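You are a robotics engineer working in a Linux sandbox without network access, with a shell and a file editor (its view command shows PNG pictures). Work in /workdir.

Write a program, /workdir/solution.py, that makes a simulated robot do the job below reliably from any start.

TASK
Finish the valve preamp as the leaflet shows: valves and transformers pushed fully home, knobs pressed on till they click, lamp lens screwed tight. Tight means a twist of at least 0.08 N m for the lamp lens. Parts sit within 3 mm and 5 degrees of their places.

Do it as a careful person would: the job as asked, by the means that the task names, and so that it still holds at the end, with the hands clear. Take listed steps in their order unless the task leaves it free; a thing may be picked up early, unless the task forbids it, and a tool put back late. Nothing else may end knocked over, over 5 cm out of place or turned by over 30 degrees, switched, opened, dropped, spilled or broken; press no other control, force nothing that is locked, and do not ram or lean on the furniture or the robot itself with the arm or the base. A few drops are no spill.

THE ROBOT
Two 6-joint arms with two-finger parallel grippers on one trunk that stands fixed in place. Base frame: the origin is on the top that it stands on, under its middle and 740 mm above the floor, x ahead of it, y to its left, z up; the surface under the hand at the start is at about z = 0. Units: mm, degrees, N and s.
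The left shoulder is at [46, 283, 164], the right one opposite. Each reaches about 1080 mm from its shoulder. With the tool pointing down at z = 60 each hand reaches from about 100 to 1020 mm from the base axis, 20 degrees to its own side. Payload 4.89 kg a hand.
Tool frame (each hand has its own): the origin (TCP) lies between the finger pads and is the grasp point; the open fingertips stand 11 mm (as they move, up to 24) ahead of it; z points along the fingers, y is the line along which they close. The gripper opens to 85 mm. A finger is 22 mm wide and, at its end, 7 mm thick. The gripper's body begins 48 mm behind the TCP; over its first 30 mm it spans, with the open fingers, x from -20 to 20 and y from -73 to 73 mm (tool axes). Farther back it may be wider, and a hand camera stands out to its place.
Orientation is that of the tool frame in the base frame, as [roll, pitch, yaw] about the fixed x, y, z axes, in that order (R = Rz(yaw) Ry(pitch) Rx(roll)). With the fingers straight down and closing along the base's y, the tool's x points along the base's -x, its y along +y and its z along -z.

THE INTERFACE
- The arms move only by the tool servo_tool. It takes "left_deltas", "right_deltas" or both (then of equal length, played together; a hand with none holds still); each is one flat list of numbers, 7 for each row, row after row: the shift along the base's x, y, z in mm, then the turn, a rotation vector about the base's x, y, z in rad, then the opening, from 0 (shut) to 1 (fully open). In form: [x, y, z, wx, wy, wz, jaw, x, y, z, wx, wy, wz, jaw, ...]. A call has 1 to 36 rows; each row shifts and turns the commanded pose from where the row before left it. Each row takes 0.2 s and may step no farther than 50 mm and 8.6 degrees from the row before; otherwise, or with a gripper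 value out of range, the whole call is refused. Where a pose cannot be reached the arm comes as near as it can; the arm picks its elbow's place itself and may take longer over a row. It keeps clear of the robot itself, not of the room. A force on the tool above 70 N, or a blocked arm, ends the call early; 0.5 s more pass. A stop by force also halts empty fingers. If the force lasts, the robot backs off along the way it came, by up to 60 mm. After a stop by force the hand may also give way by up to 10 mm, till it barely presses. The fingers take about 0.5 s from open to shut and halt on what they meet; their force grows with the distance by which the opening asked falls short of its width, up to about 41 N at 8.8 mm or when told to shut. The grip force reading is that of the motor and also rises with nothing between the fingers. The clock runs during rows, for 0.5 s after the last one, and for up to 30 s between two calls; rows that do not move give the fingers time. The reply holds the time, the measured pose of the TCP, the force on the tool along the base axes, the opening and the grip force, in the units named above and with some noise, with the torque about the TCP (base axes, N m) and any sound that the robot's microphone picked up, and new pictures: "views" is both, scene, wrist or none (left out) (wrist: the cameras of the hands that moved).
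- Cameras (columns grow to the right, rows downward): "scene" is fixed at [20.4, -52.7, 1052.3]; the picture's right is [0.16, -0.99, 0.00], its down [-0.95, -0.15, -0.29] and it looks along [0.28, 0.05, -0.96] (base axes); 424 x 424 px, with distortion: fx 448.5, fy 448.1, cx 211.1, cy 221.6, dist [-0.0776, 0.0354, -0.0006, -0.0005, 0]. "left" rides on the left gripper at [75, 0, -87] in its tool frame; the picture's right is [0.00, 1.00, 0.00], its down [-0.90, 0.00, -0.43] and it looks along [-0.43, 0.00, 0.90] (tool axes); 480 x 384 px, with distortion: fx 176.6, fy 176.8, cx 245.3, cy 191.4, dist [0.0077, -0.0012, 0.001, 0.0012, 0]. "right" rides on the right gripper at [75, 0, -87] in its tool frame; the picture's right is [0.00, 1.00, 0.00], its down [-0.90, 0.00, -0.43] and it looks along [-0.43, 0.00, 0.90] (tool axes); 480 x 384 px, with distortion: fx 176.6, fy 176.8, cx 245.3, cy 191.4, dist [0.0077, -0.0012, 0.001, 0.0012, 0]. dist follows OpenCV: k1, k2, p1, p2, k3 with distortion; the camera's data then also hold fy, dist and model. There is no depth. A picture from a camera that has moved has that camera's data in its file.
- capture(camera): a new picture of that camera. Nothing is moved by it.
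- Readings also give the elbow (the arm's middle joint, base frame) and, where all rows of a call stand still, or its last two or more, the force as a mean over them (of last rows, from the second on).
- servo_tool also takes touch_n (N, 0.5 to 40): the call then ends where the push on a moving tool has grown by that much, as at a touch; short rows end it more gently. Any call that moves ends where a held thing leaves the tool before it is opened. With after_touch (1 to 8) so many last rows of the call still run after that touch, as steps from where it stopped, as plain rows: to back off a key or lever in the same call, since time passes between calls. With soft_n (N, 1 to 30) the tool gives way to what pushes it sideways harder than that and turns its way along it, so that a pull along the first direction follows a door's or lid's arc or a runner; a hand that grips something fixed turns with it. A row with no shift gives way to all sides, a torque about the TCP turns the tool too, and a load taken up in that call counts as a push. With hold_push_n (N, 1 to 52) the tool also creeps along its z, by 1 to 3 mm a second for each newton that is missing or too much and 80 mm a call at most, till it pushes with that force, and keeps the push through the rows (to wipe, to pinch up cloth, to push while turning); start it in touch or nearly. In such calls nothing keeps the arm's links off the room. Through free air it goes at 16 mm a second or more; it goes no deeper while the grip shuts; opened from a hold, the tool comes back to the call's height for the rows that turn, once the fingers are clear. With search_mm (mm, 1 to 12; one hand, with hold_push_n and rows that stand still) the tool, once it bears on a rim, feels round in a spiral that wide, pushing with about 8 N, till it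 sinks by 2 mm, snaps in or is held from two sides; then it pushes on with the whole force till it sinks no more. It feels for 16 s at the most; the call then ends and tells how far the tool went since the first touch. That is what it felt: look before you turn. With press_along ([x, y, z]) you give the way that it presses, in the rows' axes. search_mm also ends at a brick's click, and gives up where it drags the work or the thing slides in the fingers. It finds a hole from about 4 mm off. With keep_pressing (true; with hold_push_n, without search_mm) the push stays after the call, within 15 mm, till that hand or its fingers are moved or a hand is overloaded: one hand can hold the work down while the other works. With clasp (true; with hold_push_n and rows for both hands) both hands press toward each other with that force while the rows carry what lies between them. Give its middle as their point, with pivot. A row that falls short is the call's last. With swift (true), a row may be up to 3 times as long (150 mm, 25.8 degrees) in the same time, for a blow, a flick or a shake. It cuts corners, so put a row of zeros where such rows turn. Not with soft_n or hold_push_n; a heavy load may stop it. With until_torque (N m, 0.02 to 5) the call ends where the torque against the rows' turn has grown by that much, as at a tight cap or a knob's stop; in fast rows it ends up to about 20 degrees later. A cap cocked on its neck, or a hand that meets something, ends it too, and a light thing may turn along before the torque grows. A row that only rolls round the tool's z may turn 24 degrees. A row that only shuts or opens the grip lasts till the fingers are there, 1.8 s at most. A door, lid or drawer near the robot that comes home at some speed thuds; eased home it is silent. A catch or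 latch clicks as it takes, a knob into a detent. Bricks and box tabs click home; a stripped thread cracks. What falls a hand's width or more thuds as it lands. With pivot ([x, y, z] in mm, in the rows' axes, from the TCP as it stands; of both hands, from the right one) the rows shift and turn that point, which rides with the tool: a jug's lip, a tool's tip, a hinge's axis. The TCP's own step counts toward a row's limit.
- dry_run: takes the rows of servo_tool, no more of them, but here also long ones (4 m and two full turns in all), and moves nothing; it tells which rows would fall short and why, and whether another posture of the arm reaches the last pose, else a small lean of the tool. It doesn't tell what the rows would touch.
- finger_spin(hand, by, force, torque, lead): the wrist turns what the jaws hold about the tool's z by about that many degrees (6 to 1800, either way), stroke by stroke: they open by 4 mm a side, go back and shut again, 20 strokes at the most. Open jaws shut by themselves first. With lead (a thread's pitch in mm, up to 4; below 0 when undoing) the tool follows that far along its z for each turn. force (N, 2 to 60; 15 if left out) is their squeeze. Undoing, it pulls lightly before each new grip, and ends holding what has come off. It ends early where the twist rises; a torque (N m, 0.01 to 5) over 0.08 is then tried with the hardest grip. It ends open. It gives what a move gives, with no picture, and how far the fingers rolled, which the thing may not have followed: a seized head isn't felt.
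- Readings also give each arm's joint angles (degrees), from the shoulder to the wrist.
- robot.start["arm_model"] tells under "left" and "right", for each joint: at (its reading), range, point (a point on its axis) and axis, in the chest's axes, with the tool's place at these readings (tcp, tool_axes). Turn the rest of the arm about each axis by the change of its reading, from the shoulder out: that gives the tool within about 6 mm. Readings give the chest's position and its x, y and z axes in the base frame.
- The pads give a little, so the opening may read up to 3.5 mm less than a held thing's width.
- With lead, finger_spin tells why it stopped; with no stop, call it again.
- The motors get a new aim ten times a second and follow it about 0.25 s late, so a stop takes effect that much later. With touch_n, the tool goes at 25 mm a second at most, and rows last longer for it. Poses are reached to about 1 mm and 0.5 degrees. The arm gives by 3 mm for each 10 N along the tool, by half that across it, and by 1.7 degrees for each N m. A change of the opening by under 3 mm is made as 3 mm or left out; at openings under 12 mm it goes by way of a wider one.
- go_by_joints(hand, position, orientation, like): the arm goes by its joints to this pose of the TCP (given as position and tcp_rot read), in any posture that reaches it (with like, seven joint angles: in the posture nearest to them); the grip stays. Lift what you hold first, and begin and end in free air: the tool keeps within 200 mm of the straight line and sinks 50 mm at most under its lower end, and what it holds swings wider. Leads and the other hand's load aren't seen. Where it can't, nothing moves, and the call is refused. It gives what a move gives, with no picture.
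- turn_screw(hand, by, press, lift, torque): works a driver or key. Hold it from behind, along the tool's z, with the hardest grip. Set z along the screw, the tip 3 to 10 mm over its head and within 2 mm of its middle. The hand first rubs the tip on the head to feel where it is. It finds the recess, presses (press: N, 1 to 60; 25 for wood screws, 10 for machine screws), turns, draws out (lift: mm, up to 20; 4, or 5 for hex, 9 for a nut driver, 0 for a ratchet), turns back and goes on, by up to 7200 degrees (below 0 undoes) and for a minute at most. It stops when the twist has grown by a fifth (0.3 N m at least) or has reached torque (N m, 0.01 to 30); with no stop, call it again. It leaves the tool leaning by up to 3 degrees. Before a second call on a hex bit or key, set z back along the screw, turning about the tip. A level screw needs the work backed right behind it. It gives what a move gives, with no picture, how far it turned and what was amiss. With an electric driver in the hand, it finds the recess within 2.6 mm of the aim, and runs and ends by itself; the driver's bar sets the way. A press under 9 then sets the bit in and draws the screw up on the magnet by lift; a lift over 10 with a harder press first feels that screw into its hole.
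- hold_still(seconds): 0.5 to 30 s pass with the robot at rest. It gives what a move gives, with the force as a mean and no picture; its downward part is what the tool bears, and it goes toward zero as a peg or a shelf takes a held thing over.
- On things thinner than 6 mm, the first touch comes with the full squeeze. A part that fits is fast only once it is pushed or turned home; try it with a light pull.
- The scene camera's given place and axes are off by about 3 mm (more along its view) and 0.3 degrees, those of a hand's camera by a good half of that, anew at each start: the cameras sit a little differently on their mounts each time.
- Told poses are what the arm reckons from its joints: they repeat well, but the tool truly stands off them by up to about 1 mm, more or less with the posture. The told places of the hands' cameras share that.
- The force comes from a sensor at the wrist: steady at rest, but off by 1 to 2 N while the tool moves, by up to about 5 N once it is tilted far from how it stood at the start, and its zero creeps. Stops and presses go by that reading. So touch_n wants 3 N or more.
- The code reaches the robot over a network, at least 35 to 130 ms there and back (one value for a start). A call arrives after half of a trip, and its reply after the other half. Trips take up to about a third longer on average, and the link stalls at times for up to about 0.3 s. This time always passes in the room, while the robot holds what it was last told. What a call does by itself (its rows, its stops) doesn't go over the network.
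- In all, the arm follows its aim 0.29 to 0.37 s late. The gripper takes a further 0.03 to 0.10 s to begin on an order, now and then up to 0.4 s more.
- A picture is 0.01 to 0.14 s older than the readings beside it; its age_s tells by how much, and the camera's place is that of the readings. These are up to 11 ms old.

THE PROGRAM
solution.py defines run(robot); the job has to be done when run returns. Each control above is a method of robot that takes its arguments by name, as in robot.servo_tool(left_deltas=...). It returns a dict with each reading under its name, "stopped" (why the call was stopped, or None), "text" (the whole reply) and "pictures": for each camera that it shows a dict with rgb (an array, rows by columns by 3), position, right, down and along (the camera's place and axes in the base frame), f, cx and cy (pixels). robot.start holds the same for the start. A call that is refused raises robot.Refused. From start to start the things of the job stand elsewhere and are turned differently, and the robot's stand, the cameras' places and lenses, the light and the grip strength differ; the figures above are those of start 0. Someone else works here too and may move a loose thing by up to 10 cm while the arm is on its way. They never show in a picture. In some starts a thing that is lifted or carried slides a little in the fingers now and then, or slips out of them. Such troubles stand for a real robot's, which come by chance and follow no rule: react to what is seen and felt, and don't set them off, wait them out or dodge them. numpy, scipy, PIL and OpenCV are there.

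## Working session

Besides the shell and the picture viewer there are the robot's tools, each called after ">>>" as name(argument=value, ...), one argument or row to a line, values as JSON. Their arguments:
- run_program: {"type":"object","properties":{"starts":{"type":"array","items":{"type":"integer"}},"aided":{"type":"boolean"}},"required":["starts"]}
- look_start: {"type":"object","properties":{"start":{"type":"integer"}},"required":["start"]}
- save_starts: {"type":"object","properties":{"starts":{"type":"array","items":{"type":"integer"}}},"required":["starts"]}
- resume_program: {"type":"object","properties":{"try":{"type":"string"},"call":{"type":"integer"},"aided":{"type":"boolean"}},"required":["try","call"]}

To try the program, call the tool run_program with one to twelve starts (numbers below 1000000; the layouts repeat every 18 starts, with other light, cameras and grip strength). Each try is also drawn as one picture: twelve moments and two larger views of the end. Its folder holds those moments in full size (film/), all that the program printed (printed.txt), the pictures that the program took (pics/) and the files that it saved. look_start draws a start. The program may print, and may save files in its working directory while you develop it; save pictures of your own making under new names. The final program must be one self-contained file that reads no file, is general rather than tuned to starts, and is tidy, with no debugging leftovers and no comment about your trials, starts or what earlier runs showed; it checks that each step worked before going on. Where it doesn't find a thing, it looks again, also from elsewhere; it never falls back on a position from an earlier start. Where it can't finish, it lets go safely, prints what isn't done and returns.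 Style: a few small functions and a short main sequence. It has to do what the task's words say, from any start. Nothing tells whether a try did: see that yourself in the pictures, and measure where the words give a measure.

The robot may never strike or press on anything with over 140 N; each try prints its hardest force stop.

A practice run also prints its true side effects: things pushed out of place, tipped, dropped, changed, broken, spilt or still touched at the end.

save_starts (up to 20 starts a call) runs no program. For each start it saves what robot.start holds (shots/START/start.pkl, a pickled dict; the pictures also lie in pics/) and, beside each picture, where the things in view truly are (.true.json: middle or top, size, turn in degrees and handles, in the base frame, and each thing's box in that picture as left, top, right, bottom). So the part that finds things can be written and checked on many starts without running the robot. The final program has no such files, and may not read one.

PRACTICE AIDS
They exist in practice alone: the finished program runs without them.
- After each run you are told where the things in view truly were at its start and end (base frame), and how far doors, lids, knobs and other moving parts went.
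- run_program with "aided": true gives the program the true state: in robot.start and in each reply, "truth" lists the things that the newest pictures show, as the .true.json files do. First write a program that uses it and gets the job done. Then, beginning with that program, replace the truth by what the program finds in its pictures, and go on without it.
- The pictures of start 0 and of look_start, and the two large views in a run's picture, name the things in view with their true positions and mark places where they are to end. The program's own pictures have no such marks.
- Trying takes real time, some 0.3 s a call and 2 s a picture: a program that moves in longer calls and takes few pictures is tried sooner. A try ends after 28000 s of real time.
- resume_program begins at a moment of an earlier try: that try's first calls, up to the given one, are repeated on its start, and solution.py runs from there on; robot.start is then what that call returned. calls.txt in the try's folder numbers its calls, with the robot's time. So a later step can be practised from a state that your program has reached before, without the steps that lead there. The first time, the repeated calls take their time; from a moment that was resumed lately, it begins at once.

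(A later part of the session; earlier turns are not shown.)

```bash
cd /workdir; cat src/0*.py src/1*.py src/2*.py
```

```text
"""Finish the valve preamp: plug in the valves and transformers, press on the knobs, screw in the lens.

The wrist cameras are calibrated on the chassis's sockets and then survey the bench. Each part is
found by fitting its shape to the pictures, picked up where the fingers have room, passed to the
other hand if it has to be set upright, and pushed home by feel. Units: mm, degrees, N.
"""
import itertools
from contextlib import suppress
from dataclasses import dataclass, replace
from functools import cache, lru_cache

import cv2
import numpy as np
from scipy.optimize import least_squares
from scipy.spatial.transform import Rotation

X, Y, Z = np.eye(3)


class Setback(Exception):
    """A step did not work out; the caller may look again and retry."""


def unit(v):
    return v / np.linalg.norm(v, axis=-1, keepdims=True)


def turn(axis, degrees):
    return Rotation.from_rotvec(np.radians(degrees) * unit(axis)).as_matrix()


def heading(degrees):
    return np.stack([np.cos(np.radians(degrees)), np.sin(np.radians(degrees)), 0 * degrees], -1)


def angle(a, b):
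    return np.degrees(np.arccos(np.clip(unit(a) @ unit(b), -1, 1)))


def frame(z, y):
    """Tool axes with the fingers pointing along z and closing as nearly as possible along y."""
    x = unit(np.cross(y, z))
    return np.stack([x, np.cross(z, x), z], -1)


# ---------------------------------------------------------------- the arms

FULL_OPENING = 85.0
TOOL_LENGTH, WRIST_LINK, SIDE_OFFSET, UPPER_ARM, FOREARM = 242.0, 100.0, 134.0, 425.0, 392.0
CAMERA_MOUNT, CAMERA_SIGHT = np.array([75.0, 0.0, -87.0]), np.array([-0.43, 0.0, 0.903])
SIDELONG = np.array([(-0.12, 0.42, 0.9), (-0.12, -0.42, 0.9)])      # lines of sight past the hand's own shadow


def tip_reach(opening):
    """How far the fingertips stand ahead of the TCP at this opening."""
    return np.sqrt(57.5 ** 2 - (opening / 2 - 5.7) ** 2) - 33


def hand_pieces(opening):
    """The gripper as stacks of rectangles (z, x from, x to, y from, y to) in the tool frame."""
    pad, tip = opening / 2, tip_reach(opening)
    finger = np.array([(tip, -11, 11, pad, pad + 7), (tip - 5.5, -11, 11, pad, pad + 7.5),
                       (tip - 7, -11, 11, pad, pad + 13.5), (tip - 35, -11, 11, pad, pad + 14),
                       (tip - 42, -14, 14, pad, pad + 21), (tip - 49, -16, 16, pad, pad + 31),
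                       (-70, -20, 20, 0, max(66, pad + 27)), (-95, -20, 20, 0, 68)])
    body = np.array([(-48, -20, 20, -22, 22), (-78, -32, 32, -40, 40), (-190, -42, 42, -42, 42)])
    camera = np.array([(-68, 30, 105, -28, 28), (-130, 30, 105, -28, 28)])
    return finger, finger * (1, 1, 1, -1, -1), body, camera


def corners(piece):
    return piece[:, [[1, 3, 0], [2, 3, 0], [2, 4, 0], [1, 4, 0]]].astype(float)


def along_line(points, spacing):
    """The polyline through the points (first axis), cut into steps no longer than the spacing."""
    steps = [np.linspace(a, b, int(np.linalg.norm(b - a, axis=-1).max() / spacing) + 1, endpoint=False)
             for a, b in zip(points, points[1:])]
    return np.concatenate(steps + [points[-1:]])


@cache
def hand_points(opening):
    """Points on the gripper's surface, densest near the fingertips."""
    rings = [ring for piece in hand_pieces(opening) for ring in along_line(corners(piece), 6)]
    rings = [ring for k, ring in enumerate(rings) if ring[0, 2] > -45 or k % 3 == 0]
    return np.concatenate([along_line(ring[[0, 1, 2, 3, 0]], 5 if ring[0, 2] > -45 else 14) for ring in rings])


class Arm:
    """One arm: its readings, its kinematics and its plain moves."""

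    def __init__(self, robot, side):
        self.robot, self.side, self.sign = robot, side, 1 if side == "left" else -1
        self.base = np.add(robot.start["chest position"], robot.start["arm_model"][side]["point"][0])
        self.offset = np.zeros(3)        # from this arm's reckoning to the common frame
        self.hand_eye = np.zeros(6)      # how its camera sits on the mount
        self.table_colour = None         # how the table looks to that camera
        self.held = None                 # the part in its fingers, in the tool frame
        self.shunned = None              # points along the other arm's upper arm when that is at rest
        self.trail = []                  # the routes that it has taken since it was at rest
        self.barred = set()              # poses at which the robot was found to be in its own way
        rest = np.r_[(self.base + 400 * heading(45.0 if side == "left" else -8.0))[:2], 300]
        self.rest = rest, self.rolled(rest, -Z, 0)      # farther out, the right shoulder would swing low over the bench
        self.note(robot.start)
        self.opening = min(self.width, FULL_OPENING)

    def note(self, reply):
        self.p = np.array(reply[self.side + "_position"]) + self.offset
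        self.R = Rotation.from_euler("xyz", reply[self.side + "_tcp_rot"], degrees=True).as_matrix()
        self.force = np.array(reply[self.side + "_contact_force"])
        self.width = reply[self.side + "_width"]
        return reply

    def shift_reckoning(self, by):
        self.offset, self.p = self.offset + by, self.p + by

    def wrist_axes(self, p, z):
        """The normal of the arm's plane and the axis of its fifth joint, for a tool at p along z."""
        v = p - TOOL_LENGTH * z - self.base
        lean = np.arcsin(np.minimum(1, SIDE_OFFSET / np.hypot(v[..., 0], v[..., 1])))
        normal = heading(np.degrees(np.arctan2(v[..., 1], v[..., 0]) + self.sign * lean) + 90)
        return normal, unit(np.cross(z, normal))

    def rolled(self, p, z, roll):
        """Tool axes at p along z with the last joint at this angle."""
        return turn(z, roll) @ frame(z, np.cross(self.wrist_axes(p, z)[1], z))

    def roll(self, p, R):
        x = self.rolled(p, R[:, 2], 0)[:, 0] @ R
        return np.degrees(np.arctan2(-x[1], x[0]))

    def links(self, p, R):
        """Points along the wrist and forearm at this pose, or None if it is out of reach."""
        normal, fifth = self.wrist_axes(p, R[:, 2])
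        wrist = p - TOOL_LENGTH * R[:, 2]
        outer = wrist - WRIST_LINK * fifth
        inner = outer + self.sign * SIDE_OFFSET * normal
        span = np.linalg.norm(inner - self.base)
        if not 150 < span < UPPER_ARM + FOREARM - 8 or abs(self.roll(p, R)) > 168 \
                or np.hypot(*(wrist - self.base)[:2]) < SIDE_OFFSET + 30:
            return None
        lift = np.degrees(np.arccos((UPPER_ARM ** 2 + span ** 2 - FOREARM ** 2) / (2 * UPPER_ARM * span)))
        elbow = self.base + UPPER_ARM * turn(normal, -lift) @ unit(inner - self.base)
        return along_line(np.array([wrist, outer - 45 * fifth, outer, inner, elbow]), 40)

    def upper_arm(self, p, R):
        return np.linspace(self.base, self.links(p, R)[-1], 12) - self.sign * SIDE_OFFSET * self.wrist_axes(p, R[:, 2])[0]

    def swing(self, start, end):
        """Poses from start to end that go round the arm's base and keep the last joint in its range."""
        def polar(p, R):
            azimuth = np.degrees(np.arctan2(*(p - self.base)[1::-1]))
            return np.r_[azimuth, np.hypot(*(p - self.base)[:2]), p[2], turn(Z, -azimuth) @ R[:, 2], self.roll(p, R)]

        a, b = polar(*start), polar(*end)
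        steps = max(np.linalg.norm(end[0] - start[0]) / 36, (abs(b[-1] - a[-1]) + angle(a[3:6], b[3:6])) / 8, abs(b[0] - a[0]) / 7)
        poses = []
        for azimuth, radius, height, *z, roll in np.linspace(a, b, int(steps) + 2):
            p = np.r_[(self.base + radius * heading(azimuth))[:2], height]
            poses.append((p, self.rolled(p, turn(Z, azimuth) @ unit(np.array(z)), roll)))
        return poses

    def rows(self, poses, step, step_turn):
        """Rows for servo_tool that lead through the poses in steps of at most this size."""
        poses = [(self.p, self.R)] + list(poses)
        legs = [np.r_[q - p, Rotation.from_matrix(S @ R.T).as_rotvec()] for (p, R), (q, S) in zip(poses, poses[1:])]
        counts = [int(max(np.linalg.norm(leg[:3]) / step, np.degrees(np.linalg.norm(leg[3:])) / step_turn)) + 1
                  for leg in legs]
        return [np.r_[leg / n, self.opening / FULL_OPENING] for leg, n in zip(legs, counts) for _ in range(n)]

    def still(self, count):
        return [np.r_[np.zeros(6), self.opening / FULL_OPENING]] * count

    def deltas(self, rows):
        return {self.side + "_deltas": np.ravel(rows).tolist()}

    def servo(self, rows, **options):
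        reply = self.note(self.robot.servo_tool(**self.deltas(rows), **options))
        if self.held and self.width < self.held.kind.radius:
            name, self.held = self.held.kind.name, None
            raise Setback(f"the {name} slipped out of the {self.side} hand")
        return reply

    def can_follow(self, poses):
        rows = self.rows(poses[::-1][::len(poses) // 25 + 1][::-1], 1000, 90)
        return "every row is in reach" in self.robot.dry_run(**self.deltas(rows))["text"]

    def follow(self, poses, step=45):
        """Move through free air and check that the last pose was reached."""
        rows = self.rows(poses, step, 8.2) + self.still(1)
        for first in range(0, len(rows), 36):
            reply = self.servo(rows[first:first + 36])
            if reply["stopped"]:
                raise Setback(f"the {self.side} arm was stopped: {reply['stopped']}")
        if np.linalg.norm(self.p - poses[-1][0]) > 8:
            raise Setback(f"the {self.side} arm fell short")

    def shift(self, by, step=20):
        self.follow([(self.p + by, self.R)], step)

    def back_off(self, by):
        """Rise after a push, which leaves the arm's aim somewhat below the tool."""
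        self.servo(self.rows([(self.p + by * Z, self.R)], 15, 5) + self.still(1))

    def settle(self, p, R):
        """Close in on a nearby pose."""
        for _ in range(3):
            if np.linalg.norm(self.p - p) > 0.3 or Rotation.from_matrix(R @ self.R.T).magnitude() > 0.006:
                self.servo(self.rows([(p, R)], 15, 5) + self.still(2))

    def feel(self, p, R, force, step=4, via=()):
        """Move slowly to a pose; tell whether something was touched on the way."""
        rows = self.rows([(q, R) for q in (*via, p)], max(step, np.linalg.norm(p - self.p) / 33), 3)
        return bool(self.servo(rows + self.still(1), touch_n=force)["stopped"])

    def press(self, force, rows, **options):
        return self.servo(rows, hold_push_n=force, press_along=[0, 0, -1], **options)

    def grip(self, opening):
        self.opening = float(np.clip(opening, 0, FULL_OPENING))
        self.servo(self.still(1))
        return self.servo(self.still(2))


# ---------------------------------------------------------------- pictures

CHROMA = np.array([[1, 1, 1], [3, -3, 0], [0, 3, -3]], np.float32).T / 3     # log RGB to brightness and two hues
MATERIALS = {     # brightness, red over green, green over blue, all relative to the table; then their spreads
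    "table": (0.00, 0.00, 0.00, 0.15, 0.02, 0.04),
    "rack": (0.01, 0.05, -0.01, 0.20, 0.05, 0.08),
    "paper": (0.01, -0.10, -0.17, 0.47, 0.07, 0.04),
    "cream": (0.26, -0.05, -0.06, 0.21, 0.03, 0.04),
    "ribs": (-0.15, -0.03, 0.03, 0.22, 0.03, 0.05),
    "pins": (-0.19, -0.07, -0.09, 0.38, 0.04, 0.09),
    "glass": (-0.33, -0.08, -0.08, 0.23, 0.05, 0.07),
    "black": (-0.62, -0.15, -0.08, 0.34, 0.07, 0.11),
    "bakelite": (-0.54, -0.06, -0.03, 0.40, 0.05, 0.11),
    "steel": (-0.07, -0.06, -0.11, 0.40, 0.13, 0.15),
    "brown": (-0.31, 0.21, 0.11, 0.25, 0.08, 0.11),
    "red": (-0.33, 0.54, -0.04, 0.32, 0.20, 0.10),
    "blue": (-0.28, -0.38, -0.59, 0.26, 0.12, 0.11),
    "orange": (-0.17, 0.30, 0.42, 0.18, 0.06, 0.22),
    "yellow": (0.08, 0.07, 0.42, 0.20, 0.05, 0.15),
}
MATERIAL_INDEX = {name: k for k, name in enumerate(MATERIALS)}


def blur(image, sigma):
    return cv2.GaussianBlur(image, (0, 0), sigma)


class View:
    """One picture of a wrist camera, without lens distortion, with the hand's own fingers masked."""

    def __init__(self, arm, picture):
        self.arm = arm
        self.lens = np.array([[picture["f"], 0, picture["cx"]], [0, picture["fy"], picture["cy"]], [0, 0, 1]])
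        rgb = cv2.undistort(picture["rgb"], self.lens, np.array(picture["dist"], float))
        self.log = blur(np.log(rgb.astype(np.float32) + 10), 0.7)
        self.told = np.array(picture["position"]), np.array([picture[k] for k in ("right", "down", "along")])
        self.place(arm.hand_eye)
        self.clear = np.pad(np.ones(np.subtract(rgb.shape[:2], 8), np.float32), 4)
        self.hide_hand(arm)

    def place(self, hand_eye):
        position, axes = self.told
        self.origin = position + self.arm.offset + hand_eye[:3] @ axes
        self.axes = Rotation.from_rotvec(np.radians(hand_eye[3:])).as_matrix() @ axes

    def hide(self, points):
        """Leave out the part of the picture that these points span."""
        points = points[(points - self.origin) @ self.axes[2] > 5]
        if len(points) > 2:
            outline = cv2.convexHull(self.project(points).round().astype(np.int32))
            cv2.fillConvexPoly(self.clear, outline, 0)
            cv2.polylines(self.clear, [outline], True, 0, 5)

    def hide_hand(self, arm):
        for piece in hand_pieces(arm.width)[:3]:
            rings = corners(piece) @ arm.R.T + arm.p
            for pair in zip(rings, rings[1:]):
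                self.hide(np.concatenate(pair))

    def project(self, points):
        q = (points - self.origin).astype(np.float32) @ (self.lens @ self.axes).T.astype(np.float32)
        return q[..., :2] / np.maximum(q[..., 2:], 1e-3)

    def sample(self, image, points):
        """The image's values at a two-dimensional array of points in space."""
        return cv2.remap(image, self.project(points), None, cv2.INTER_LINEAR)

    def steepness(self, points):
        return (self.origin[2] - points[..., 2]) / np.linalg.norm(self.origin - points, axis=-1)

    def sort_colours(self):
        """Work out, for each pixel and material, how surely it shows that and not the bench."""
        colour = self.log @ CHROMA - self.arm.table_colour
        wood = self.clear * (np.hypot(colour[..., 1] - 0.04, colour[..., 2]) < 0.08) * (colour[..., 0] > -1.0) + 1e-3
        scale = 4000 / self.origin[2]
        colour[..., 0] -= blur(wood * colour[..., 0], scale) / blur(wood, scale)
        table = np.array(list(MATERIALS.values()), np.float32)
        distance = (((colour[:, :, None] - table[:, :3]) / table[:, 3:]) ** 2).sum(-1)
        density = (1 + distance / 6) ** -4.5 / table[:, 3:].prod(1)
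        weights = np.where(np.arange(len(table)) < 2, 1, 0.1).astype(np.float32)      # table and rack are the commonest
        rivals = (density @ weights)[..., None] - density * weights + 6
        self.colour = colour
        self.shows = (density / (density + rivals)).astype(np.float16)


def table_colour(views):
    """The commonest colour in the pictures, which is that of the table."""
    colours = np.concatenate([view.log[::4, ::4][view.clear[::4, ::4] > 0] for view in views]) @ CHROMA
    mode = np.median(colours, 0)
    for radius in (0.1, 0.06, 0.04, 0.04):
        mode = np.median(colours[np.hypot(*(colours - mode)[:, 1:].T / [[1], [2]]) < radius], 0)
    return mode


def grid(centre, half, step, axes=np.eye(3)):
    """A level grid of points round the centre; rows go along the first axis."""
    a, b = np.meshgrid(*[np.arange(-h, h + step / 2, step) for h in half], indexing="ij")
    return centre + a[..., None] * axes[:, 0] + b[..., None] * axes[:, 1]


def fine_detail(views, points, step):
    """What the views show at these points, seen from above, without the slow changes of light."""
    total, weights = 0, 1e-3
    for view in views:
        clear = view.sample(view.clear, points)
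        bright = view.sample(view.log, points).mean(-1)
        detail = bright - blur(bright * clear, 12 / step) / (blur(clear, 12 / step) + 1e-3)
        weight = clear * view.steepness(points) ** 8
        total, weights = total + weight * np.clip(detail, -0.6, 0.6), weights + weight
    return (total / weights).astype(np.float32)


def best_match(image, template):
    """The score of the best match and its shift from the middle, in fractions of a cell."""
    dither = 0.03 * (np.indices(image.shape).sum(0) % 2).astype(np.float32)      # so that nothing blank can match
    scores = cv2.matchTemplate(image + dither, template, cv2.TM_CCOEFF_NORMED)
    peak = np.array(np.unravel_index(scores[1:-1, 1:-1].argmax(), np.subtract(scores.shape, 2))) + 1
    near = scores[peak[0] - 1:peak[0] + 2, peak[1] - 1:peak[1] + 2]
    between = [(c - a) / (2 * (2 * b - a - c) + 1e-9) for a, b, c in (near[:, 1], near[1])]
    return near[1, 1], peak + np.clip(between, -1, 1) - (np.array(scores.shape) - 1) / 2
```

```bash
cd /workdir; cat src/3*.py src/4*.py
```

```text
# ---------------------------------------------------------------- the chassis

SOCKET_TOP, DECK_TOP = 52.0, 50.0
SOCKETS = {"RECTIFIER": (55, 30), "DRIVER": (55, -37), "OUTPUT": (55, -104),
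           "MIC IN": (-8, 104), "GAIN A": (-8, 35), "GAIN B": (-8, -35), "LINE OUT": (-8, -104)}
POSTS = {"first shaft": (-60, 104), "second shaft": (-60, 35), "third shaft": (-60, -35), "POWER": (-60, -104)}
SOCKET_POINTS = np.array([(x, y, SOCKET_TOP) for x, y in SOCKETS.values()])
DECK_HALF = (88, 144)


@dataclass(eq=False)
class Placed:
    """Where a thing that stands on the table is."""
    position: np.ndarray
    yaw: float

    @property
    def axes(self):
        return turn(Z, self.yaw)

    def at(self, points):
        return self.position + np.asarray(points, float) @ self.axes.T

    def covers(self, point):
        return (np.abs((point - self.position) @ self.axes)[:2] < DECK_HALF).all()

    def gap(self, other):
        return np.abs(self.at(SOCKET_POINTS) - other.at(SOCKET_POINTS)).max()


def socket_pattern(offsets):
    """A socket's look at these offsets from its middle: a bright disc with nine holes."""
    radius = np.linalg.norm(offsets[..., :2], axis=-1)
    pins = np.linalg.norm(offsets[..., None, :] - 8.7 * heading(45.0 * np.arange(8)), axis=-1).min(-1)
    return ((radius > 3.6) & (radius < 16) & (pins > 1.9)).astype(np.float32)


def match_deck(views, guess, pattern, step, span, turns):
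    """The place near the guess at which the deck looks most like the pattern (one cell a millimetre)."""
    half = np.hypot(*DECK_HALF) + span
    half = step * (half // step)
    seen = blur(fine_detail(views, grid(guess.at(DECK_TOP * Z), (half, half), step, guess.axes), step), 0.8)
    pattern = np.ascontiguousarray(blur(pattern, 0.5 * step)[::step, ::step])
    middle = (len(seen) - 1) / 2
    found = []
    for by in turns:
        upright = cv2.warpAffine(seen, cv2.getRotationMatrix2D((middle, middle), -by, 1), seen.shape)
        score, shift = best_match(upright, pattern)
        found.append((score, Placed(guess.at(turn(Z, by) @ np.r_[shift * step, 0]), guess.yaw + by)))
    return max(found, key=lambda match: match[0])


def find_deck(views, guess, pattern, span):
    """Search widely for the deck, then closely; give the score of the match and the chassis's place."""
    for step, span, turns in ((4, span, np.arange(-180, 180, 4)), (2, 12, np.arange(-4, 4.1, 1)),
                              (1, 4, np.arange(-1.05, 1.1, 0.1))):
        score, guess = match_deck(views, guess, pattern, step, span, turns)
    return score, guess


def bare_deck():
    points = grid(SOCKET_TOP * Z, DECK_HALF, 1)
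    pattern = blur(sum(socket_pattern(points - socket) for socket in SOCKET_POINTS), 1.5)
    return pattern - blur(pattern, 12)


def calibrate(views, chassis):
    """From one camera's views of the sockets: how it sits on its mount, and where it sees the chassis."""
    step = 0.5
    template = blur(socket_pattern(grid(0, (12, 12), step)), 1.6)
    sightings = []
    for view, (k, socket) in itertools.product(views, enumerate(chassis.at(SOCKET_POINTS))):
        patch = grid(socket, (20, 20), step, chassis.axes)
        if view.sample(view.clear, patch).min() > 0:
            score, shift = best_match(np.exp(view.sample(view.log, patch).mean(-1)), template)
            if score > 0.7:
                sightings.append((view, k, view.project(socket + chassis.axes @ np.r_[shift * step, 0])))
    if len(sightings) < 10:
        raise Setback("too few sockets were seen")

    def errors(x):
        for view in views:
            view.place(x[:6])
        sockets = Placed(chassis.position + x[6:9], chassis.yaw + x[9]).at(SOCKET_POINTS)
        misses = [view.project(sockets[k]) - pixel for view, k, pixel in sightings]
        return np.r_[np.ravel(misses), x[:6] * (0.1, 0.1, 0.1, 1, 1, 1), 0.5 * x[8]]

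    fit = least_squares(errors, np.zeros(10), slopes(errors), loss="soft_l1", f_scale=0.5)
    return fit.x[:6], Placed(chassis.position + fit.x[6:9], chassis.yaw + fit.x[9])


def slopes(function, step=0.05):
    return lambda x: np.transpose([(function(x + d) - function(x - d)) / (2 * step) for d in step * np.eye(len(x))])


# ---------------------------------------------------------------- shapes and how they are found

@dataclass
class Shape:
    """Points on a thing's surface, with their normals, areas, materials and, on edges, the edges' directions."""
    points: np.ndarray
    normals: np.ndarray
    areas: np.ndarray
    materials: np.ndarray
    edges: np.ndarray
    curved: np.ndarray

    @staticmethod
    def of(samples):
        return Shape(*[np.array(column) for column in zip(*samples)])


def lathe(profile, spacing):
    """The shape that a profile of (height, radius, material up to there) makes round its axis."""
    samples = []
    middle = profile[-1][0] / 2
    steps = np.diff([point[:2] for point in profile], axis=0)
    sharp = [True] + [angle(a, b) > 35 or p[2] != q[2] for a, b, p, q in zip(steps, steps[1:], profile[1:], profile[2:])] + [True]
    for k, (rise, flare) in enumerate(steps):
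        length, material = np.hypot(rise, flare), profile[k + 1][2]
        count = int(length / spacing) + 1
        rings = [((n + 0.5) / count, False) for n in range(count)]
        rings += [(end, True) for end in (0, 1) if sharp[k + end] and material != "pins" and spacing < 5]
        for t, is_edge in rings:
            height, radius = profile[k][0] + t * rise, profile[k][1] + t * flare
            around = int(2 * np.pi * radius / spacing) + 1
            for out in heading((np.arange(around) + t * count / 2) * 360 / around) if radius > 1 else ():
                samples.append((radius * out + (height - middle) * Z, (rise * out - flare * Z) / length,
                                0 if is_edge else length / count * 2 * np.pi * radius / around, MATERIAL_INDEX[material],
                                np.cross(Z, out) * is_edge, not is_edge and rise > 0 and material != "pins"))
    return Shape.of(samples)


def panels(faces, lines, spacing):
    """The shape made of flat faces (corner, two sides, material) with edges along the given lines."""
    samples = []
    for corner, first, second, material in faces:
        normal = np.cross(first, second)
        shares = [(np.arange(n) + 0.5) / n for n in (int(np.linalg.norm(side) / spacing) + 1 for side in (first, second))]
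        area = np.linalg.norm(normal) / len(shares[0]) / len(shares[1])
        samples += [(corner + a * first + b * second, unit(normal), area, MATERIAL_INDEX[material], 0 * Z, False)
                    for a, b in itertools.product(*shares)]
    for line in lines:
        line = along_line(np.array(line, float), spacing / 2)
        samples += [((p + q) / 2, Z, 0, 0, unit(q - p), False) for p, q in zip(line, line[1:])]
    return Shape.of(samples)


def colour_match(shape, positions, axes, views):
    """For each pose, how well every material of the shape shows where it should (0 to 1)."""
    on = shape.areas > 0
    materials = shape.materials[on]
    members = (materials[:, None] == np.unique(materials)) * shape.areas[on, None]
    points = (positions[:, None] + shape.points[on] @ axes.transpose(0, 2, 1)).astype(np.float32)
    agreed, seen = np.zeros((2, len(positions), members.shape[1]))
    for view in views:
        steepness = view.steepness(positions) if len(views) > 6 else np.ones(len(positions))
        near = np.flatnonzero(steepness > 0.75)
        u, v = np.clip(view.project(points[near]) + 0.5, 0, np.subtract(view.clear.shape[::-1], 1)).astype(int).T
        toward = np.einsum("pi,pij->pj", unit(view.origin - positions[near]), axes[near])
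        weights = np.maximum(toward @ shape.normals[on].T, 0) * view.clear[v.T, u.T] * steepness[near, None] ** 6
        agreed[near] += weights * view.shows[v.T, u.T, materials] @ members
        seen[near] += weights @ members
    shares = np.sqrt(seen) + 1e-9
    return np.exp((shares * np.log(0.03 + agreed / (seen + 0.02 * members.sum(0)))).sum(1) / shares.sum(1))


def outline(shape, position, axes, view):
    """Pairs of points, in the shape's frame, just either side of the edges that this view shows."""
    sight = (view.origin - position) @ axes - shape.points
    facing = (unit(sight) * shape.normals).sum(1)
    rim = shape.curved & (np.abs(facing) < 0.11)
    shown = rim | (shape.edges.any(1) & (facing > 0.1))
    across = np.where(rim[:, None], shape.normals, np.cross(shape.edges, sight))[shown]
    across = unit(across) * 1.2 * np.linalg.norm(sight[shown], axis=1, keepdims=True) / view.lens[0, 0]
    pairs = np.stack([shape.points[shown] + across, shape.points[shown] - across])
    return pairs[:, view.sample(view.clear, position + pairs @ axes.T).min(0) > 0.99] if shown.any() else pairs


def edge_match(outlines, positions, axes, views):
    """For each pose, how strongly the pictures change across its edges (0 to 1)."""
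    strengths = [np.zeros((len(positions), 20))]
    for pairs, view in zip(outlines, views):
        if pairs.size:
            outer, inner = (view.sample(view.log, positions[:, None] + side @ axes.transpose(0, 2, 1)) for side in pairs)
            change = np.linalg.norm((outer - inner) @ CHROMA * (1, 2, 1.5), axis=-1)
            strengths.append(change / (change + 0.3))
    return np.concatenate(strengths, 1).mean(1)


def nearest(views, point, count=5):
    """The views that show this point best."""
    def merit(view):
        return view.sample(view.clear, point[None, None])[0, 0] * view.steepness(point) ** 2 / np.linalg.norm(view.origin - point)
    return sorted((view for view in views if merit(view) > 0), key=merit, reverse=True)[:count]


def refine(shape, position, axes, views, spread, rounds=12):
    """Fit a pose to the views; the spread holds the likely errors along and about the pose's own axes."""
    random = np.random.default_rng(0)
    root = np.diag(np.array(spread, float))
    for k in range(rounds):
        steps = random.standard_normal((120, 6)) @ root
        steps[0] = 0
        positions = position + steps[:, :3] @ axes.T
        turned = axes @ Rotation.from_rotvec(np.radians(steps[:, 3:])).as_matrix()
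        colours = colour_match(shape, positions, turned, views)
        edges = edge_match([outline(shape, position, axes, view) for view in views], positions, turned, views)
        best = np.argsort(-(edges + colours * (0.5 if k < rounds / 2 else 0.2)))[:15]
        mean = steps[best].mean(0)
        position, axes = position + axes @ mean[:3], axes @ Rotation.from_rotvec(np.radians(mean[3:])).as_matrix()
        root = np.linalg.qr(np.vstack([0.45 * root, 0.22 * (steps[best] - mean), 0.4 * mean]), "r")
    return position, axes, colours[best[0]], edges[best[0]]


def search(shape, positions, axes, views, count, apart):
    """The few poses, well apart from each other, at which the shape's colours match best."""
    scores = np.concatenate([colour_match(shape, positions[k:k + 4000], axes[k:k + 4000], views)
                             for k in range(0, len(positions), 4000)] + [np.zeros(0)])
    found = []
    while len(found) < count and scores.max(initial=0) > 0.12:
        k = scores.argmax()
        found.append((positions[k], axes[k]))
        scores[(np.linalg.norm(positions - positions[k], axis=1) < apart) & ((axes * axes[k]).sum((1, 2)) > 1.6)] = 0
    return found


@dataclass(eq=False)
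class Kind:
    """A kind of part. All heights are measured from its foot."""
    name: str
    profile: list
    faintest: float      # the lowest score at which it counts as seen
    hold: float          # how far down the fingertips reach when they take it from above
    sides: tuple         # where it may be taken from the side, best first
    home: float = 38     # the height of its foot over the table when it is home
    pins: float = 14

    def __post_init__(self):
        heights, radii = np.array([point[:2] for point in self.profile], float).T
        self.length, self.radius = heights[-1], radii.max()
        self.rough, self.fine = lathe(self.profile, min(9, self.length / 4)), lathe(self.profile, min(3, self.length / 10))
        self.section = along_line(np.c_[heights, radii], 0.7)
        self.skin = np.concatenate([radius * heading(np.arange(0, 360, 2.0)) + (height - self.length / 2) * Z
                                    for height, radius in self.section])

    def width(self, low, high):
        return 2 * self.section[(self.section[:, 0] >= low) & (self.section[:, 0] <= high), 1].max()


def plug(base, base_top):
    return [(0, 0, None), (0, 4, "pins"), (3, 9.5, "pins"), (14, 9.5, "pins"), (14, 15.8, base), (base_top, 15.8, base)]


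def glass(*points):
    return [(height, radius, "glass") for height, radius in points]


def transformer(colour, length):
    return plug("black", 19.5) + [(19.5, 17, colour), (31.5, 17, colour), (36.5, 17.3, "steel"), (length - 1, 17, colour), (length, 0, colour)]


TALL = Kind("tall glass valve", plug("brown", 32) + glass((32, 14.6), (54, 19.2), (62, 20.6), (68, 21.2), (74, 20.4), (92, 14.4),
                                                          (103, 13.2), (108, 11), (111, 6), (112, 0)), 0.17, 56,
            (24, 20, 66, 60, 72, 10))
SHORT = Kind("short glass valve", plug("cream", 32) + glass((32, 14.4), (66, 14.4), (75, 12.9), (79.5, 10.7), (83, 6), (84, 0)),
             0.19, 44, (25, 20, 30, 46, 52, 58, 64, 16, 10))
METAL = Kind("metal valve", plug("bakelite", 32) + [(32, 14.7, "steel"), (36.5, 14.7, "steel"), (36.5, 12.7, "steel"),
                                                    (65, 12.7, "black"), (66, 0, "black")], 0.24, 40,
             (25, 20, 30, 16, 50, 56, 62, 10, 68))
RED = Kind("red transformer", transformer("red", 58), 0.27, 32, (32, 26, 38, 21, 44, 50, 55, 13, 61))
BLUE = Kind("blue transformer", transformer("blue", 68), 0.3, 38, (34, 28, 40, 22, 46, 52, 58, 64, 13, 71))
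KNOB = Kind("knob", [(0, 0, None), (0, 3, "bakelite"), (0, 13.3, "ribs"), (1.5, 13.3, "cream"), (3.5, 10.8, "cream"), (19.5, 10.4, "ribs"),
                     (20, 0, "cream")], 0.21, 5.5, (12,), home=54.5, pins=0)
LENS = Kind("lamp lens", [(0, 0, None), (0, 10.6, "steel"), (11, 10.6, "steel"), (12, 9.4, "steel"), (15, 8.6, "orange"),
                          (17.7, 6.3, "orange"), (19.4, 3.4, "orange"), (20, 0, "orange")], 0.25, 3.5, (8,), home=55, pins=0)
KIT = {BLUE: 1, RED: 1, TALL: 1, SHORT: 2, METAL: 2, LENS: 1, KNOB: 3}      # the most distinctive first


@dataclass(eq=False)
class Part:
    """A part, the pose of its middle, and how well its colours and edges were seen there."""
    kind: Kind
    position: np.ndarray
    axes: np.ndarray
    colour: float = 0.0
    edge: float = 0.0
    inspected: bool = False      # it has been looked at from close by
    doubted: bool = False        # a last look before grasping it did not show it clearly

    @property
    def score(self):
        return self.edge * self.colour ** 0.4

    @property
    def seen(self):
        return self.colour > 0.17 and self.edge > 0.27 and self.score > self.kind.faintest

    @property
    def axis(self):
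        return self.axes[:, 2]

    @property
    def standing(self):
        return abs(self.axis[2]) > 0.75

    @property
    def skin(self):
        return self.position + self.kind.skin @ self.axes.T

    def at(self, height):
        return self.position + (height - self.kind.length / 2) * self.axis

    def moved(self, p, R=np.eye(3)):
        return replace(self, position=p + R @ self.position, axes=R @ self.axes)

    def relative(self, p, R):
        return self.moved(-p @ R, R.T)
```

```bash
cd /workdir; cat src/5*.py src/6*.py
```

```text
# ---------------------------------------------------------------- the bench

RACK_HOLES = np.array([(-29, 0, 20)] + [(x, y, 20) for x in (33, 95) for y in (-60, 0, 60)], float)


def flat(x0, x1, y0, y1, z, material=None):
    return np.array([x0, y0, z], float), (x1 - x0) * X, (y1 - y0) * Y, material


def border(face):
    corner, first, second, _ = face
    return [corner, corner + first, corner + first + second, corner + second, corner]


RACK_FACES = [flat(-60, 125, -95, 95, 20, "rack"), flat(-125, -60, -95, 95, 4, "rack")]
STAND_FACE = (np.array([-97.3, -210, 2]), np.array([152.0, 0, 263]), 420 * Y, "paper")
RACK = panels(RACK_FACES + [flat(-145, -130, -95, 95, 0, "table"), flat(135, 150, -95, 95, 0, "table"),
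                            flat(-125, 125, 105, 120, 0, "table"), flat(-125, 125, -120, -105, 0, "table")],
              [border(face) for face in RACK_FACES] + [hole + 11 * heading(np.arange(0, 361, 15.0)) for hole in RACK_HOLES], 20)
STAND = panels([STAND_FACE, flat(-125, -101, -210, 210, 0, "table"), flat(-96, 0, 215, 240, 0, "table"),
                flat(-96, 0, -240, -215, 0, "table")], [border(STAND_FACE)], 24)


def every_pose(places, axes):
    return np.repeat(places, len(axes), 0), np.tile(axes, (len(places), 1, 1))


def settle_on_table(shape, position, axes, views, spread):
    """Fit the place of something that stands level; give the score of the fit and the place."""
    position, axes, colour, edge = refine(shape, position, axes, views, (spread, spread, 0, 0, 0, spread / 3))
    return colour * edge, Placed(position, np.degrees(np.arctan2(axes[1, 0], axes[0, 0])))


def find_furniture(shape, views, middle, half, yaws, count, apart):
    """The best few places, in this area, of something that stands on the table."""
    poses = every_pose(grid(np.r_[middle, 0], half, 20).reshape(-1, 3), np.array([turn(Z, yaw) for yaw in yaws]))
    fits = [settle_on_table(shape, position, axes, nearest(views, position - 60 * X, 8), 9)
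            for position, axes in search(shape, *poses, views, count, apart)]
    return sorted(fits, key=lambda fit: -fit[0])


def find_rack(views):
    score, rack = find_furniture(RACK, views, (380, 0), (200, 300), range(0, 360, 15), 8, 30)[0]
    if score < 0.2:
        raise Setback("the rack was not found")
    return rack


def find_stands(views):
    return [stand for score, stand in find_furniture(STAND, views, (650, -150), (150, 500), range(-30, 31, 10), 3, 300)[:2]
            if score > 0.25]


def sheet(face):
    """Points less than a millimetre apart on a flat face."""
    corner, first, second, _ = face
    a, b = (np.linspace(0 * side, side, int(np.linalg.norm(side[:2]) / 0.7) + 2) for side in (first, second))
    return (corner + a[:, None] + b).reshape(-1, 3).astype(np.float32)


def sheets(*faces):
    return np.concatenate([sheet(face) for face in faces])


CHASSIS_TOPS = sheets(flat(-92, 92, -149, 149, SOCKET_TOP), flat(-92, 92, -157, -148, 54), flat(-92, 92, 148, 157, 54),
                      flat(22, 88, 72, 143, 104), *[flat(x - 4, x + 4, y - 4, y + 4, 67) for x, y in POSTS.values()])
RACK_TOPS = sheets(*RACK_FACES)
STAND_TOPS = sheets(STAND_FACE, flat(54, 260, -210, 210, 265))
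ROBOT_TOPS = sheets(flat(-150, 72, -32, 32, 100), flat(-48, 48, -48, 48, 40), flat(-100, -15, -25, 25, 1100),
                    flat(-25, 145, 335, 505, 190), flat(-25, 145, -505, -335, 190))


class Relief:
    """The height of everything on the bench, one cell a millimetre."""
    CORNER, SIZE = np.array([-250, -900]), np.array([1200, 1800])

    def __init__(self, heights=None):
        self.heights = np.zeros(self.SIZE, np.float32) if heights is None else heights
        self.wider = {}

    def cells(self, points):
        return tuple(np.moveaxis(np.clip(points[..., :2] - self.CORNER + 0.5, 0, self.SIZE - 1).astype(int), -1, 0))

    def at(self, points):
        return self.heights[self.cells(points)]

    def plus(self, *clouds):
        heights = self.heights.copy()
        for points in clouds:
            np.maximum.at(heights, self.cells(points), points[:, 2].astype(np.float32))
        return Relief(heights)

    def widened(self, margin):
        if margin not in self.wider:
            disc = np.linalg.norm(grid(0, (margin, margin), 1), axis=-1) <= (margin + 0.3 if margin < 12 else np.inf)
            self.wider[margin] = Relief(cv2.dilate(self.heights, disc.astype(np.uint8)))
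        return self.wider[margin]

    def headroom(self, points, margin):
        """How far the points (last axis but one) stay above everything within the margin."""
        return (points[..., 2] - self.widened(margin).at(points)).min(-1)


UPRIGHT = np.eye(3)
LYING = np.array([frame(heading(h), Z) for h in np.arange(0.0, 360, 15)])


def fit_part(kind, position, axes, views, spread):
    """Fit a part to the views that show it best. Only a lying plug may tilt; a metal valve is tried both ways round."""
    if abs(axes[2, 2]) > 0.95:
        starts, spread = [axes], (spread, spread, 0, 0, 0, 0)
    elif kind.pins:
        starts, spread = [axes] + [axes @ turn(Y, 180)] * (kind is METAL), (spread,) * 3 + (2 * spread, 2 * spread, 0)
    else:
        starts, spread = [axes], (spread, 0, spread, 0, 5 * spread, 0)
    fits = [Part(kind, *refine(kind.fine, position, start, nearest(views, position), spread)) for start in starts]
    return max(fits, key=lambda part: part.score)


def any_way_up(part, views, ground):
    """A knob or the lens in the attitude that fits best, since it may have toppled."""
    kind = part.kind
    attitudes = {KNOB: [UPRIGHT, turn(X, 180), *LYING[::3] @ turn(X, 8)], LENS: [UPRIGHT, *LYING[::3]]}.get(kind, [])
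    fits = [fit_part(kind, np.r_[part.position[:2], ground.at(part.position) - (kind.skin @ axes[2]).min()], axes, views, 2.5)
            for axes in attitudes]
    return max([part] + fits, key=lambda fit: fit.edge * fit.colour ** 0.2)


def racked_parts(views, rack):
    """The plugs that stand in the rack's holes."""
    found = []
    for hole in rack.at(RACK_HOLES):
        fits = [Part(kind, *refine(kind.fine, hole + (kind.length / 2 - kind.pins) * Z, UPRIGHT, nearest(views, hole + 30 * Z, 6),
                                   (0,) * 6, rounds=1)) for kind in (TALL, SHORT, METAL, RED, BLUE)]
        best = max(fits, key=lambda part: part.colour * part.edge)
        if best.edge > 0.33 and best.colour > 0.2:
            found.append(best)
    return found


def loose_parts(kind, views, ground, taken, middle, half, count):
    """The likeliest parts of this kind that rest on the ground in this area."""
    places = grid(np.r_[middle[:2], 0], half, 8 if kind.pins else 4)
    places[..., 2] = ground.at(places)
    evidence, weights = 0, 1e-9
    for view in views:
        weight = view.sample(view.clear, places) * view.steepness(places) ** 12
        shows = view.shows[..., np.unique(kind.rough.materials)].max(-1).astype(np.float32)
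        evidence, weights = evidence + weight * view.sample(shows, places + kind.radius * Z), weights + weight
    places = places[(evidence / weights > 0.4) & (taken.widened(5).at(places) == 0)]
    poses = every_pose(places + 17 * Z, LYING) if kind.pins else every_pose(places + kind.length / 2 * Z, UPRIGHT[None])
    fits = [fit_part(kind, position, axes, views, 4) for position, axes in search(kind.rough, *poses, views, count, 25)]
    return [part for part in fits if not 0.4 < abs(part.axis[2]) < 0.95]


def other_things(views, known):
    """Points on top of whatever else hides the table, carved out of the space that the known things leave."""
    floor = grid(np.array([380.0, 0, 0]), (380, 520), 2)
    seen_through = [view.clear * view.shows[..., MATERIAL_INDEX["table"]] for view in views]
    heights, rising = np.zeros(floor.shape[:2], np.float32), True
    for level in range(12, 116, 8):
        free, looks = 0, 0
        for view, table in zip(views, seen_through):
            weight = view.steepness(floor) ** 4
            free = free + weight * view.sample(table, floor + level * Z)
            looks = looks + weight * view.sample(view.clear, floor + level * Z)
        filled = (free < 0.15 * looks) & (looks > 0.3)
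        rising = filled & (rising | (level <= 36))
        heights[rising] = level + 4
    heights[known.widened(4).at(floor) > 0] = 0
    solid = cv2.morphologyEx((heights > 0).astype(np.uint8), cv2.MORPH_OPEN, cv2.getStructuringElement(cv2.MORPH_ELLIPSE, (8, 8)))
    tops = (floor + heights[..., None] * Z)[solid > 0]
    return np.concatenate([tops + corner for corner in (0 * Z, X, Y, X + Y)])


# ---------------------------------------------------------------- where a hand has room

def fits(relief, p, R, opening, margin):
    """Whether the hand, at this pose and opening, has this much to spare."""
    points = hand_points(round(opening))
    cloud = p + points @ R.T
    return relief.headroom(cloud, margin) > 1.5 and relief.headroom(cloud[points[:, 2] < -60], 5) > 4


def room(relief, p, R, opening):
    return max(itertools.takewhile(lambda margin: fits(relief, p, R, opening, margin), (1, 2, 3, 5, 8)), default=0)


def reaches(relief, arm, p, R):
    links = arm.links(p, R)
    return links is not None and relief.headroom(links, 50) > 50 \
        and np.linalg.norm(np.r_[links, [p - 120 * R[:, 2]]][:, None] - arm.shunned, axis=-1).min() > 125


def in_free_air(relief, arm, p, R, margin=20):
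    points = hand_points(round(arm.width))
    if arm.held:
        points = np.r_[points, arm.held.skin[::150]]
    return reaches(relief, arm, p, R) and relief.headroom(p + points @ R.T, margin) > 15


def route(relief, arm, p, R, via, height, margin):
    """The way up or down to this height, across and on to a pose, or None if it isn't clear."""
    stops = [(np.r_[arm.p[:2], height], arm.R), (np.r_[p[:2], height], R)]
    if all(in_free_air(relief, arm, *stop, margin) for stop in stops):
        if via:
            middle = np.r_[via, height]
            stops.insert(1, (middle, arm.rolled(middle, -Z, (arm.roll(*stops[0]) + arm.roll(*stops[1])) / 2)))
        poses = [pose for start, end in zip(stops, stops[1:]) for pose in arm.swing(start, end)]
        if all(in_free_air(relief, arm, *pose, margin) for pose in poses):
            return poses[:1] * 2 + poses + poses[-1:] * 2 + [(p, R)]


def routes(relief, arm, p, R):
    """Ways to this pose: high ones, and low ones, on which the arms come less close to each other."""
    low, high = sorted((arm.p[2], p[2]))
    for margin, via in ((20, None), (20, (330, 0)), (20, (330, 200 * arm.sign)), (8, None), (8, (330, 0))):
        for heights in (np.arange(high, 450, 20), np.arange(min(low, 200), high - 10, 20)):
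            yield from itertools.islice(filter(None, (route(relief, arm, p, R, via, height, margin) for height in heights)), 1)


def aimed(arm, target, height, roll, z=-Z, sight=CAMERA_SIGHT):
    """The pose at which the hand's camera, from this far above, has the target on this line of sight."""
    p = target + height * Z
    for _ in range(4):
        R = arm.rolled(p, z, roll)
        p = target + R @ sight * height / (R[2] @ sight) - R @ CAMERA_MOUNT
    return p, R


def viewpoints(relief, arm, target, sights):
    """Poses all round from which the hand's camera sees the target from close by."""
    for roll, sight in itertools.product(range(-150, 151, 30), sights):
        for height in (170, 200, 240, 290):
            p, R = aimed(arm, target, height, roll, sight=sight)
            if in_free_air(relief, arm, p, R) and relief.headroom(np.linspace(target, p + R @ CAMERA_MOUNT, 40)[12:], 1) > 0:
                yield p, R
                break


@dataclass
class Grasp:
    """A pose of the open hand round a part. A direct one lets the part go on to its place without being put down."""
    p: np.ndarray
    R: np.ndarray
    opening: float
    width: float
    back: float
    cost: float
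    direct: bool = False

    @property
    def before(self):
        return self.p - self.back * self.R[:, 2]

    def room(self, relief):
        spare = room(relief, self.p, self.R, self.opening)
        return spare and min(spare, room(relief, (self.p + self.before) / 2, self.R, self.opening))


def side_frames(part):
    """Tool axes that point down at a lying part and close across it, both ways round."""
    down = unit(part.axis * part.axis[2] - Z)
    return [frame(down, sign * np.cross(part.axis, down)) for sign in (1, -1)]


def top_grasps(part, plain):
    kind = part.kind
    width = kind.width(kind.hold, kind.length)
    for yaw, pitch, aside, (slack, lift) in itertools.product(range(0, 360, 15), (0,) if plain else (0, 15, -15, 30, -30),
                                                              (0, 4, -4), ((14, 0), (7, 0), (10, 3))):
        R = frame(-Z, heading(yaw)) @ turn(Y, pitch)
        p = part.at(kind.hold + lift + 6 + 5 * abs(np.sin(np.radians(pitch)))) + R @ (aside, 0, 6 - tip_reach(width))
        cost = abs(pitch) / 8 + abs(aside) / 3 + (slack < 10) + lift
        yield Grasp(p, R, width + slack, width, kind.length - kind.hold + 20, cost, pitch == lift == 0)


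def side_grasps(part, plain):
    kind = part.kind
    leans = [(0, 0)] if plain else list(itertools.product((0, 15, -15, 30, -30), (0, 12, -12, 25, -25)))
    for (rank, height), upright, (pitch, roll), (slack, depth) in itertools.product(
            enumerate(kind.sides), side_frames(part), leans, ((14, 8), (7, 8), (7, 4))):
        width = kind.width(height - 11, height + 11)
        R = upright @ turn(Y, pitch) @ turn(X, roll)
        direct = 16 <= height <= kind.hold + 16 and width > 28 and -0.1 < R[:, 2] @ part.axis < 0.3
        cost = rank / 3 + abs(pitch) / 8 + abs(roll) / 10 + (slack < 10) + 2 * (depth < 8)
        yield Grasp(part.at(height) - (tip_reach(width) - depth) * R[:, 2], R, width + slack, width, 45, cost, direct)


def slanted_grasps(part, plain):
    """Grasps from which a toppled knob or lens can be set down a quarter turn nearer to upright."""
    kind = part.kind
    width = kind.width(0 if part.standing else kind.hold, kind.length)
    frames = [frame(-Z, heading(yaw)) for yaw in range(0, 360, 30)] if part.standing else side_frames(part)
    for square, pitch, (slack, depth) in itertools.product(frames, (-30, 60, -38, 52, -1, 1), ((14, 8), (14, 6), (7, 6))):
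        R, up, slant = square @ turn(Y, pitch), -np.sign(pitch) * square[:, 0], np.radians(abs(pitch))
        tips = part.position + (depth - 11 * np.sin(slant)) * square[:, 2] + (kind.hold - 11.5 + 11 * np.cos(slant)) * up
        if up @ part.axis > -0.5:
            cost = abs(pitch) / 30 + 8 * (abs(pitch) < 30) + (slack < 10) + (depth < 8)
            yield Grasp(tips - tip_reach(width) * R[:, 2], R, width + slack, width, 45, cost)


def grasps(relief, part, least, plain=False):
    """The grasps at which the fingers have at least this much to spare, best first."""
    found = []
    for grasp in (top_grasps if part.axis[2] > 0.75 else side_grasps if part.kind.pins else slanted_grasps)(part, plain):
        spare = grasp.room(relief)
        if spare >= least:
            found.append(replace(grasp, cost=grasp.cost + 12 / spare))
    return sorted(found, key=lambda grasp: grasp.cost)


def straddles(part):
    """Poses at which the nearly shut fingertips bear on the back of a lying part."""
    kind = part.kind
    for height, upright, roll, share in itertools.product(kind.sides, side_frames(part), (0, 12, -12, 25, -25), (0.6, 0.42)):
        width = kind.width(height - 11, height + 11)
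        R = upright @ turn(X, roll)
        p = part.at(height) - (tip_reach(share * width) + width / 2 * np.sqrt(1 - share ** 2)) * R[:, 2]
        yield Grasp(p, R, share * width, width, 25, abs(height - 0.5 * kind.length) / 10 + abs(roll) / 10 + (share < 0.5))


def drags(relief, part, plain):
    """Ways (straddle, shift) to slide a hemmed-in part to where it can be grasped, best first."""
    found = []
    holds = [hold for hold in straddles(part) if fits(relief, hold.p, hold.R, hold.opening, 2)] if not part.standing else []
    skin = part.skin[::23]
    skin[:, 2] = np.maximum(skin[:, 2], 0) + 1.5

    def rubs(shift):
        return (relief.at(skin + shift) > skin[:, 2]).sum()
    along = np.degrees(np.arctan2(part.axis[1], part.axis[0]))
    for bearing in np.r_[along + np.arange(0, 360, 45), np.arange(0, 360, 90)]:
        left = holds
        for distance in range(8, 260, 8):
            shift = distance * heading(bearing)
            left = [hold for hold in left if fits(relief, hold.p + shift, hold.R, hold.opening, 2)]
            if not left or rubs(shift) > rubs(0 * shift) + 3:
                break
            if grasps(relief, part.moved(shift * (1 - 6 / distance)), 5 if plain else 3, plain):
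                askew = abs(np.sin(np.radians(bearing - along)))
                found += [(hold.cost + distance / 20 + 2 * askew + 8 / room(relief, hold.p, hold.R, hold.opening),
                           hold, shift * min(1, 110 / distance)) for hold in left]
                break
    return [way[1:] for way in sorted(found, key=lambda way: way[0])]


def meetings(relief, giver, taker, held):
    """Poses at which the giver offers its part's top to the taker, with the hands leaning toward each other."""
    for height, x, y, bearing in itertools.product((110, 150, 200), (200, 250, 160, 320), (-30, -90, 30), (0, 20, -20)):
        across = heading(90.0 * taker.sign + bearing)
        R = frame(-Z, across) @ frame(unit(Z - held.axis), Z + held.axis).T
        p = np.array([x, y, height]) - R @ held.position
        if in_free_air(relief, giver, p, R):
            for grasp in (end_grasp(held.moved(p, R), sign * R[:, 2]) for sign in (taker.sign, -taker.sign)):
                if all(in_free_air(relief, taker, q, grasp.R) for q in (grasp.p, grasp.before)):
                    yield (p, R), grasp


def end_grasp(part, closing):
    """The grasp that takes a part along its axis, from the top."""
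    kind = part.kind
    width = kind.width(kind.hold, kind.length)
    return Grasp(part.at(kind.hold + tip_reach(width)), frame(-part.axis, closing), width + 26, width,
                 kind.length - kind.hold + 25, 0, True)


def resting(held, place, attitude):
    """The pose at which the held part, in this attitude, rests on the place."""
    R = attitude @ frame(held.axis, Y).T
    return place - R @ held.position * (1, 1, 0) - (held.skin[::45] @ R[2]).min() * Z, R


def placings(relief, arm, held, place, tilt=0, twist=0):
    """Poses, the roomiest first, at which the held part rests on the place and can be twisted this far either way."""
    found = []
    opening = held.kind.width(held.kind.hold if held.standing else 0, held.kind.length) + 9
    for yaw in range(0, 360, 15):
        poses = [resting(held, place, turn(Z, yaw + by) @ turn(Y, tilt)) for by in ((0, -twist, twist) if twist else (0,))]
        p, R = poses[0]
        if reaches(relief, arm, p, R) and reaches(relief, arm, p + 40 * Z, R) and abs(arm.roll(p, R)) + twist < 165:
            spare = min(room(relief, *pose, opening) for pose in poses)
            sideways = abs(R[:, 2] @ arm.wrist_axes(p, R[:, 2])[0])
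            if spare and sideways < 0.7:
                found.append((12 / spare + sideways + abs(arm.roll(p, R)) / 300, p, R))
    return [pose[1:] for pose in sorted(found, key=lambda pose: pose[0])]


def gripped(part, p, R):
    """The part in the frame of a tool at this pose, once the pads have centred it."""
    held = part.relative(p, R)
    return replace(held, position=held.position * (1, 0, 1), axes=frame(unit(held.axis * (1, 0, 1)), Y))


def way_out(relief, part, grasp):
    """A small shift that takes a grasped part out from under whatever it lies against."""
    skin = part.skin[::23]

    def crowding(shift):
        return (relief.widened(8).at(skin + shift) > skin[:, 2] + 20).mean() + np.linalg.norm(shift) / 1000
    shifts = [shift for shift in 12 * heading(np.arange(0.0, 360, 30)) if fits(relief, grasp.p + shift, grasp.R, grasp.width, 2)
              and (relief.at(skin + shift) < np.maximum(skin[:, 2], 0) + 3).all()]
    return min([0 * Z] + shifts, key=crowding)


def free_spots(relief):
    """Places on the table in front of the robot, the roomiest first."""
    spots = grid(np.array([220.0, -20, 0]), (120, 220), 20).reshape(-1, 3)
    clear = sum((relief.widened(margin).at(spots) == 0) * 1.0 for margin in (35, 50, 70, 95))
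    order = np.argsort(np.linalg.norm(spots - (190, -20, 0), axis=1) / 80 - clear)
    return spots[order][clear[order] > 0]
```

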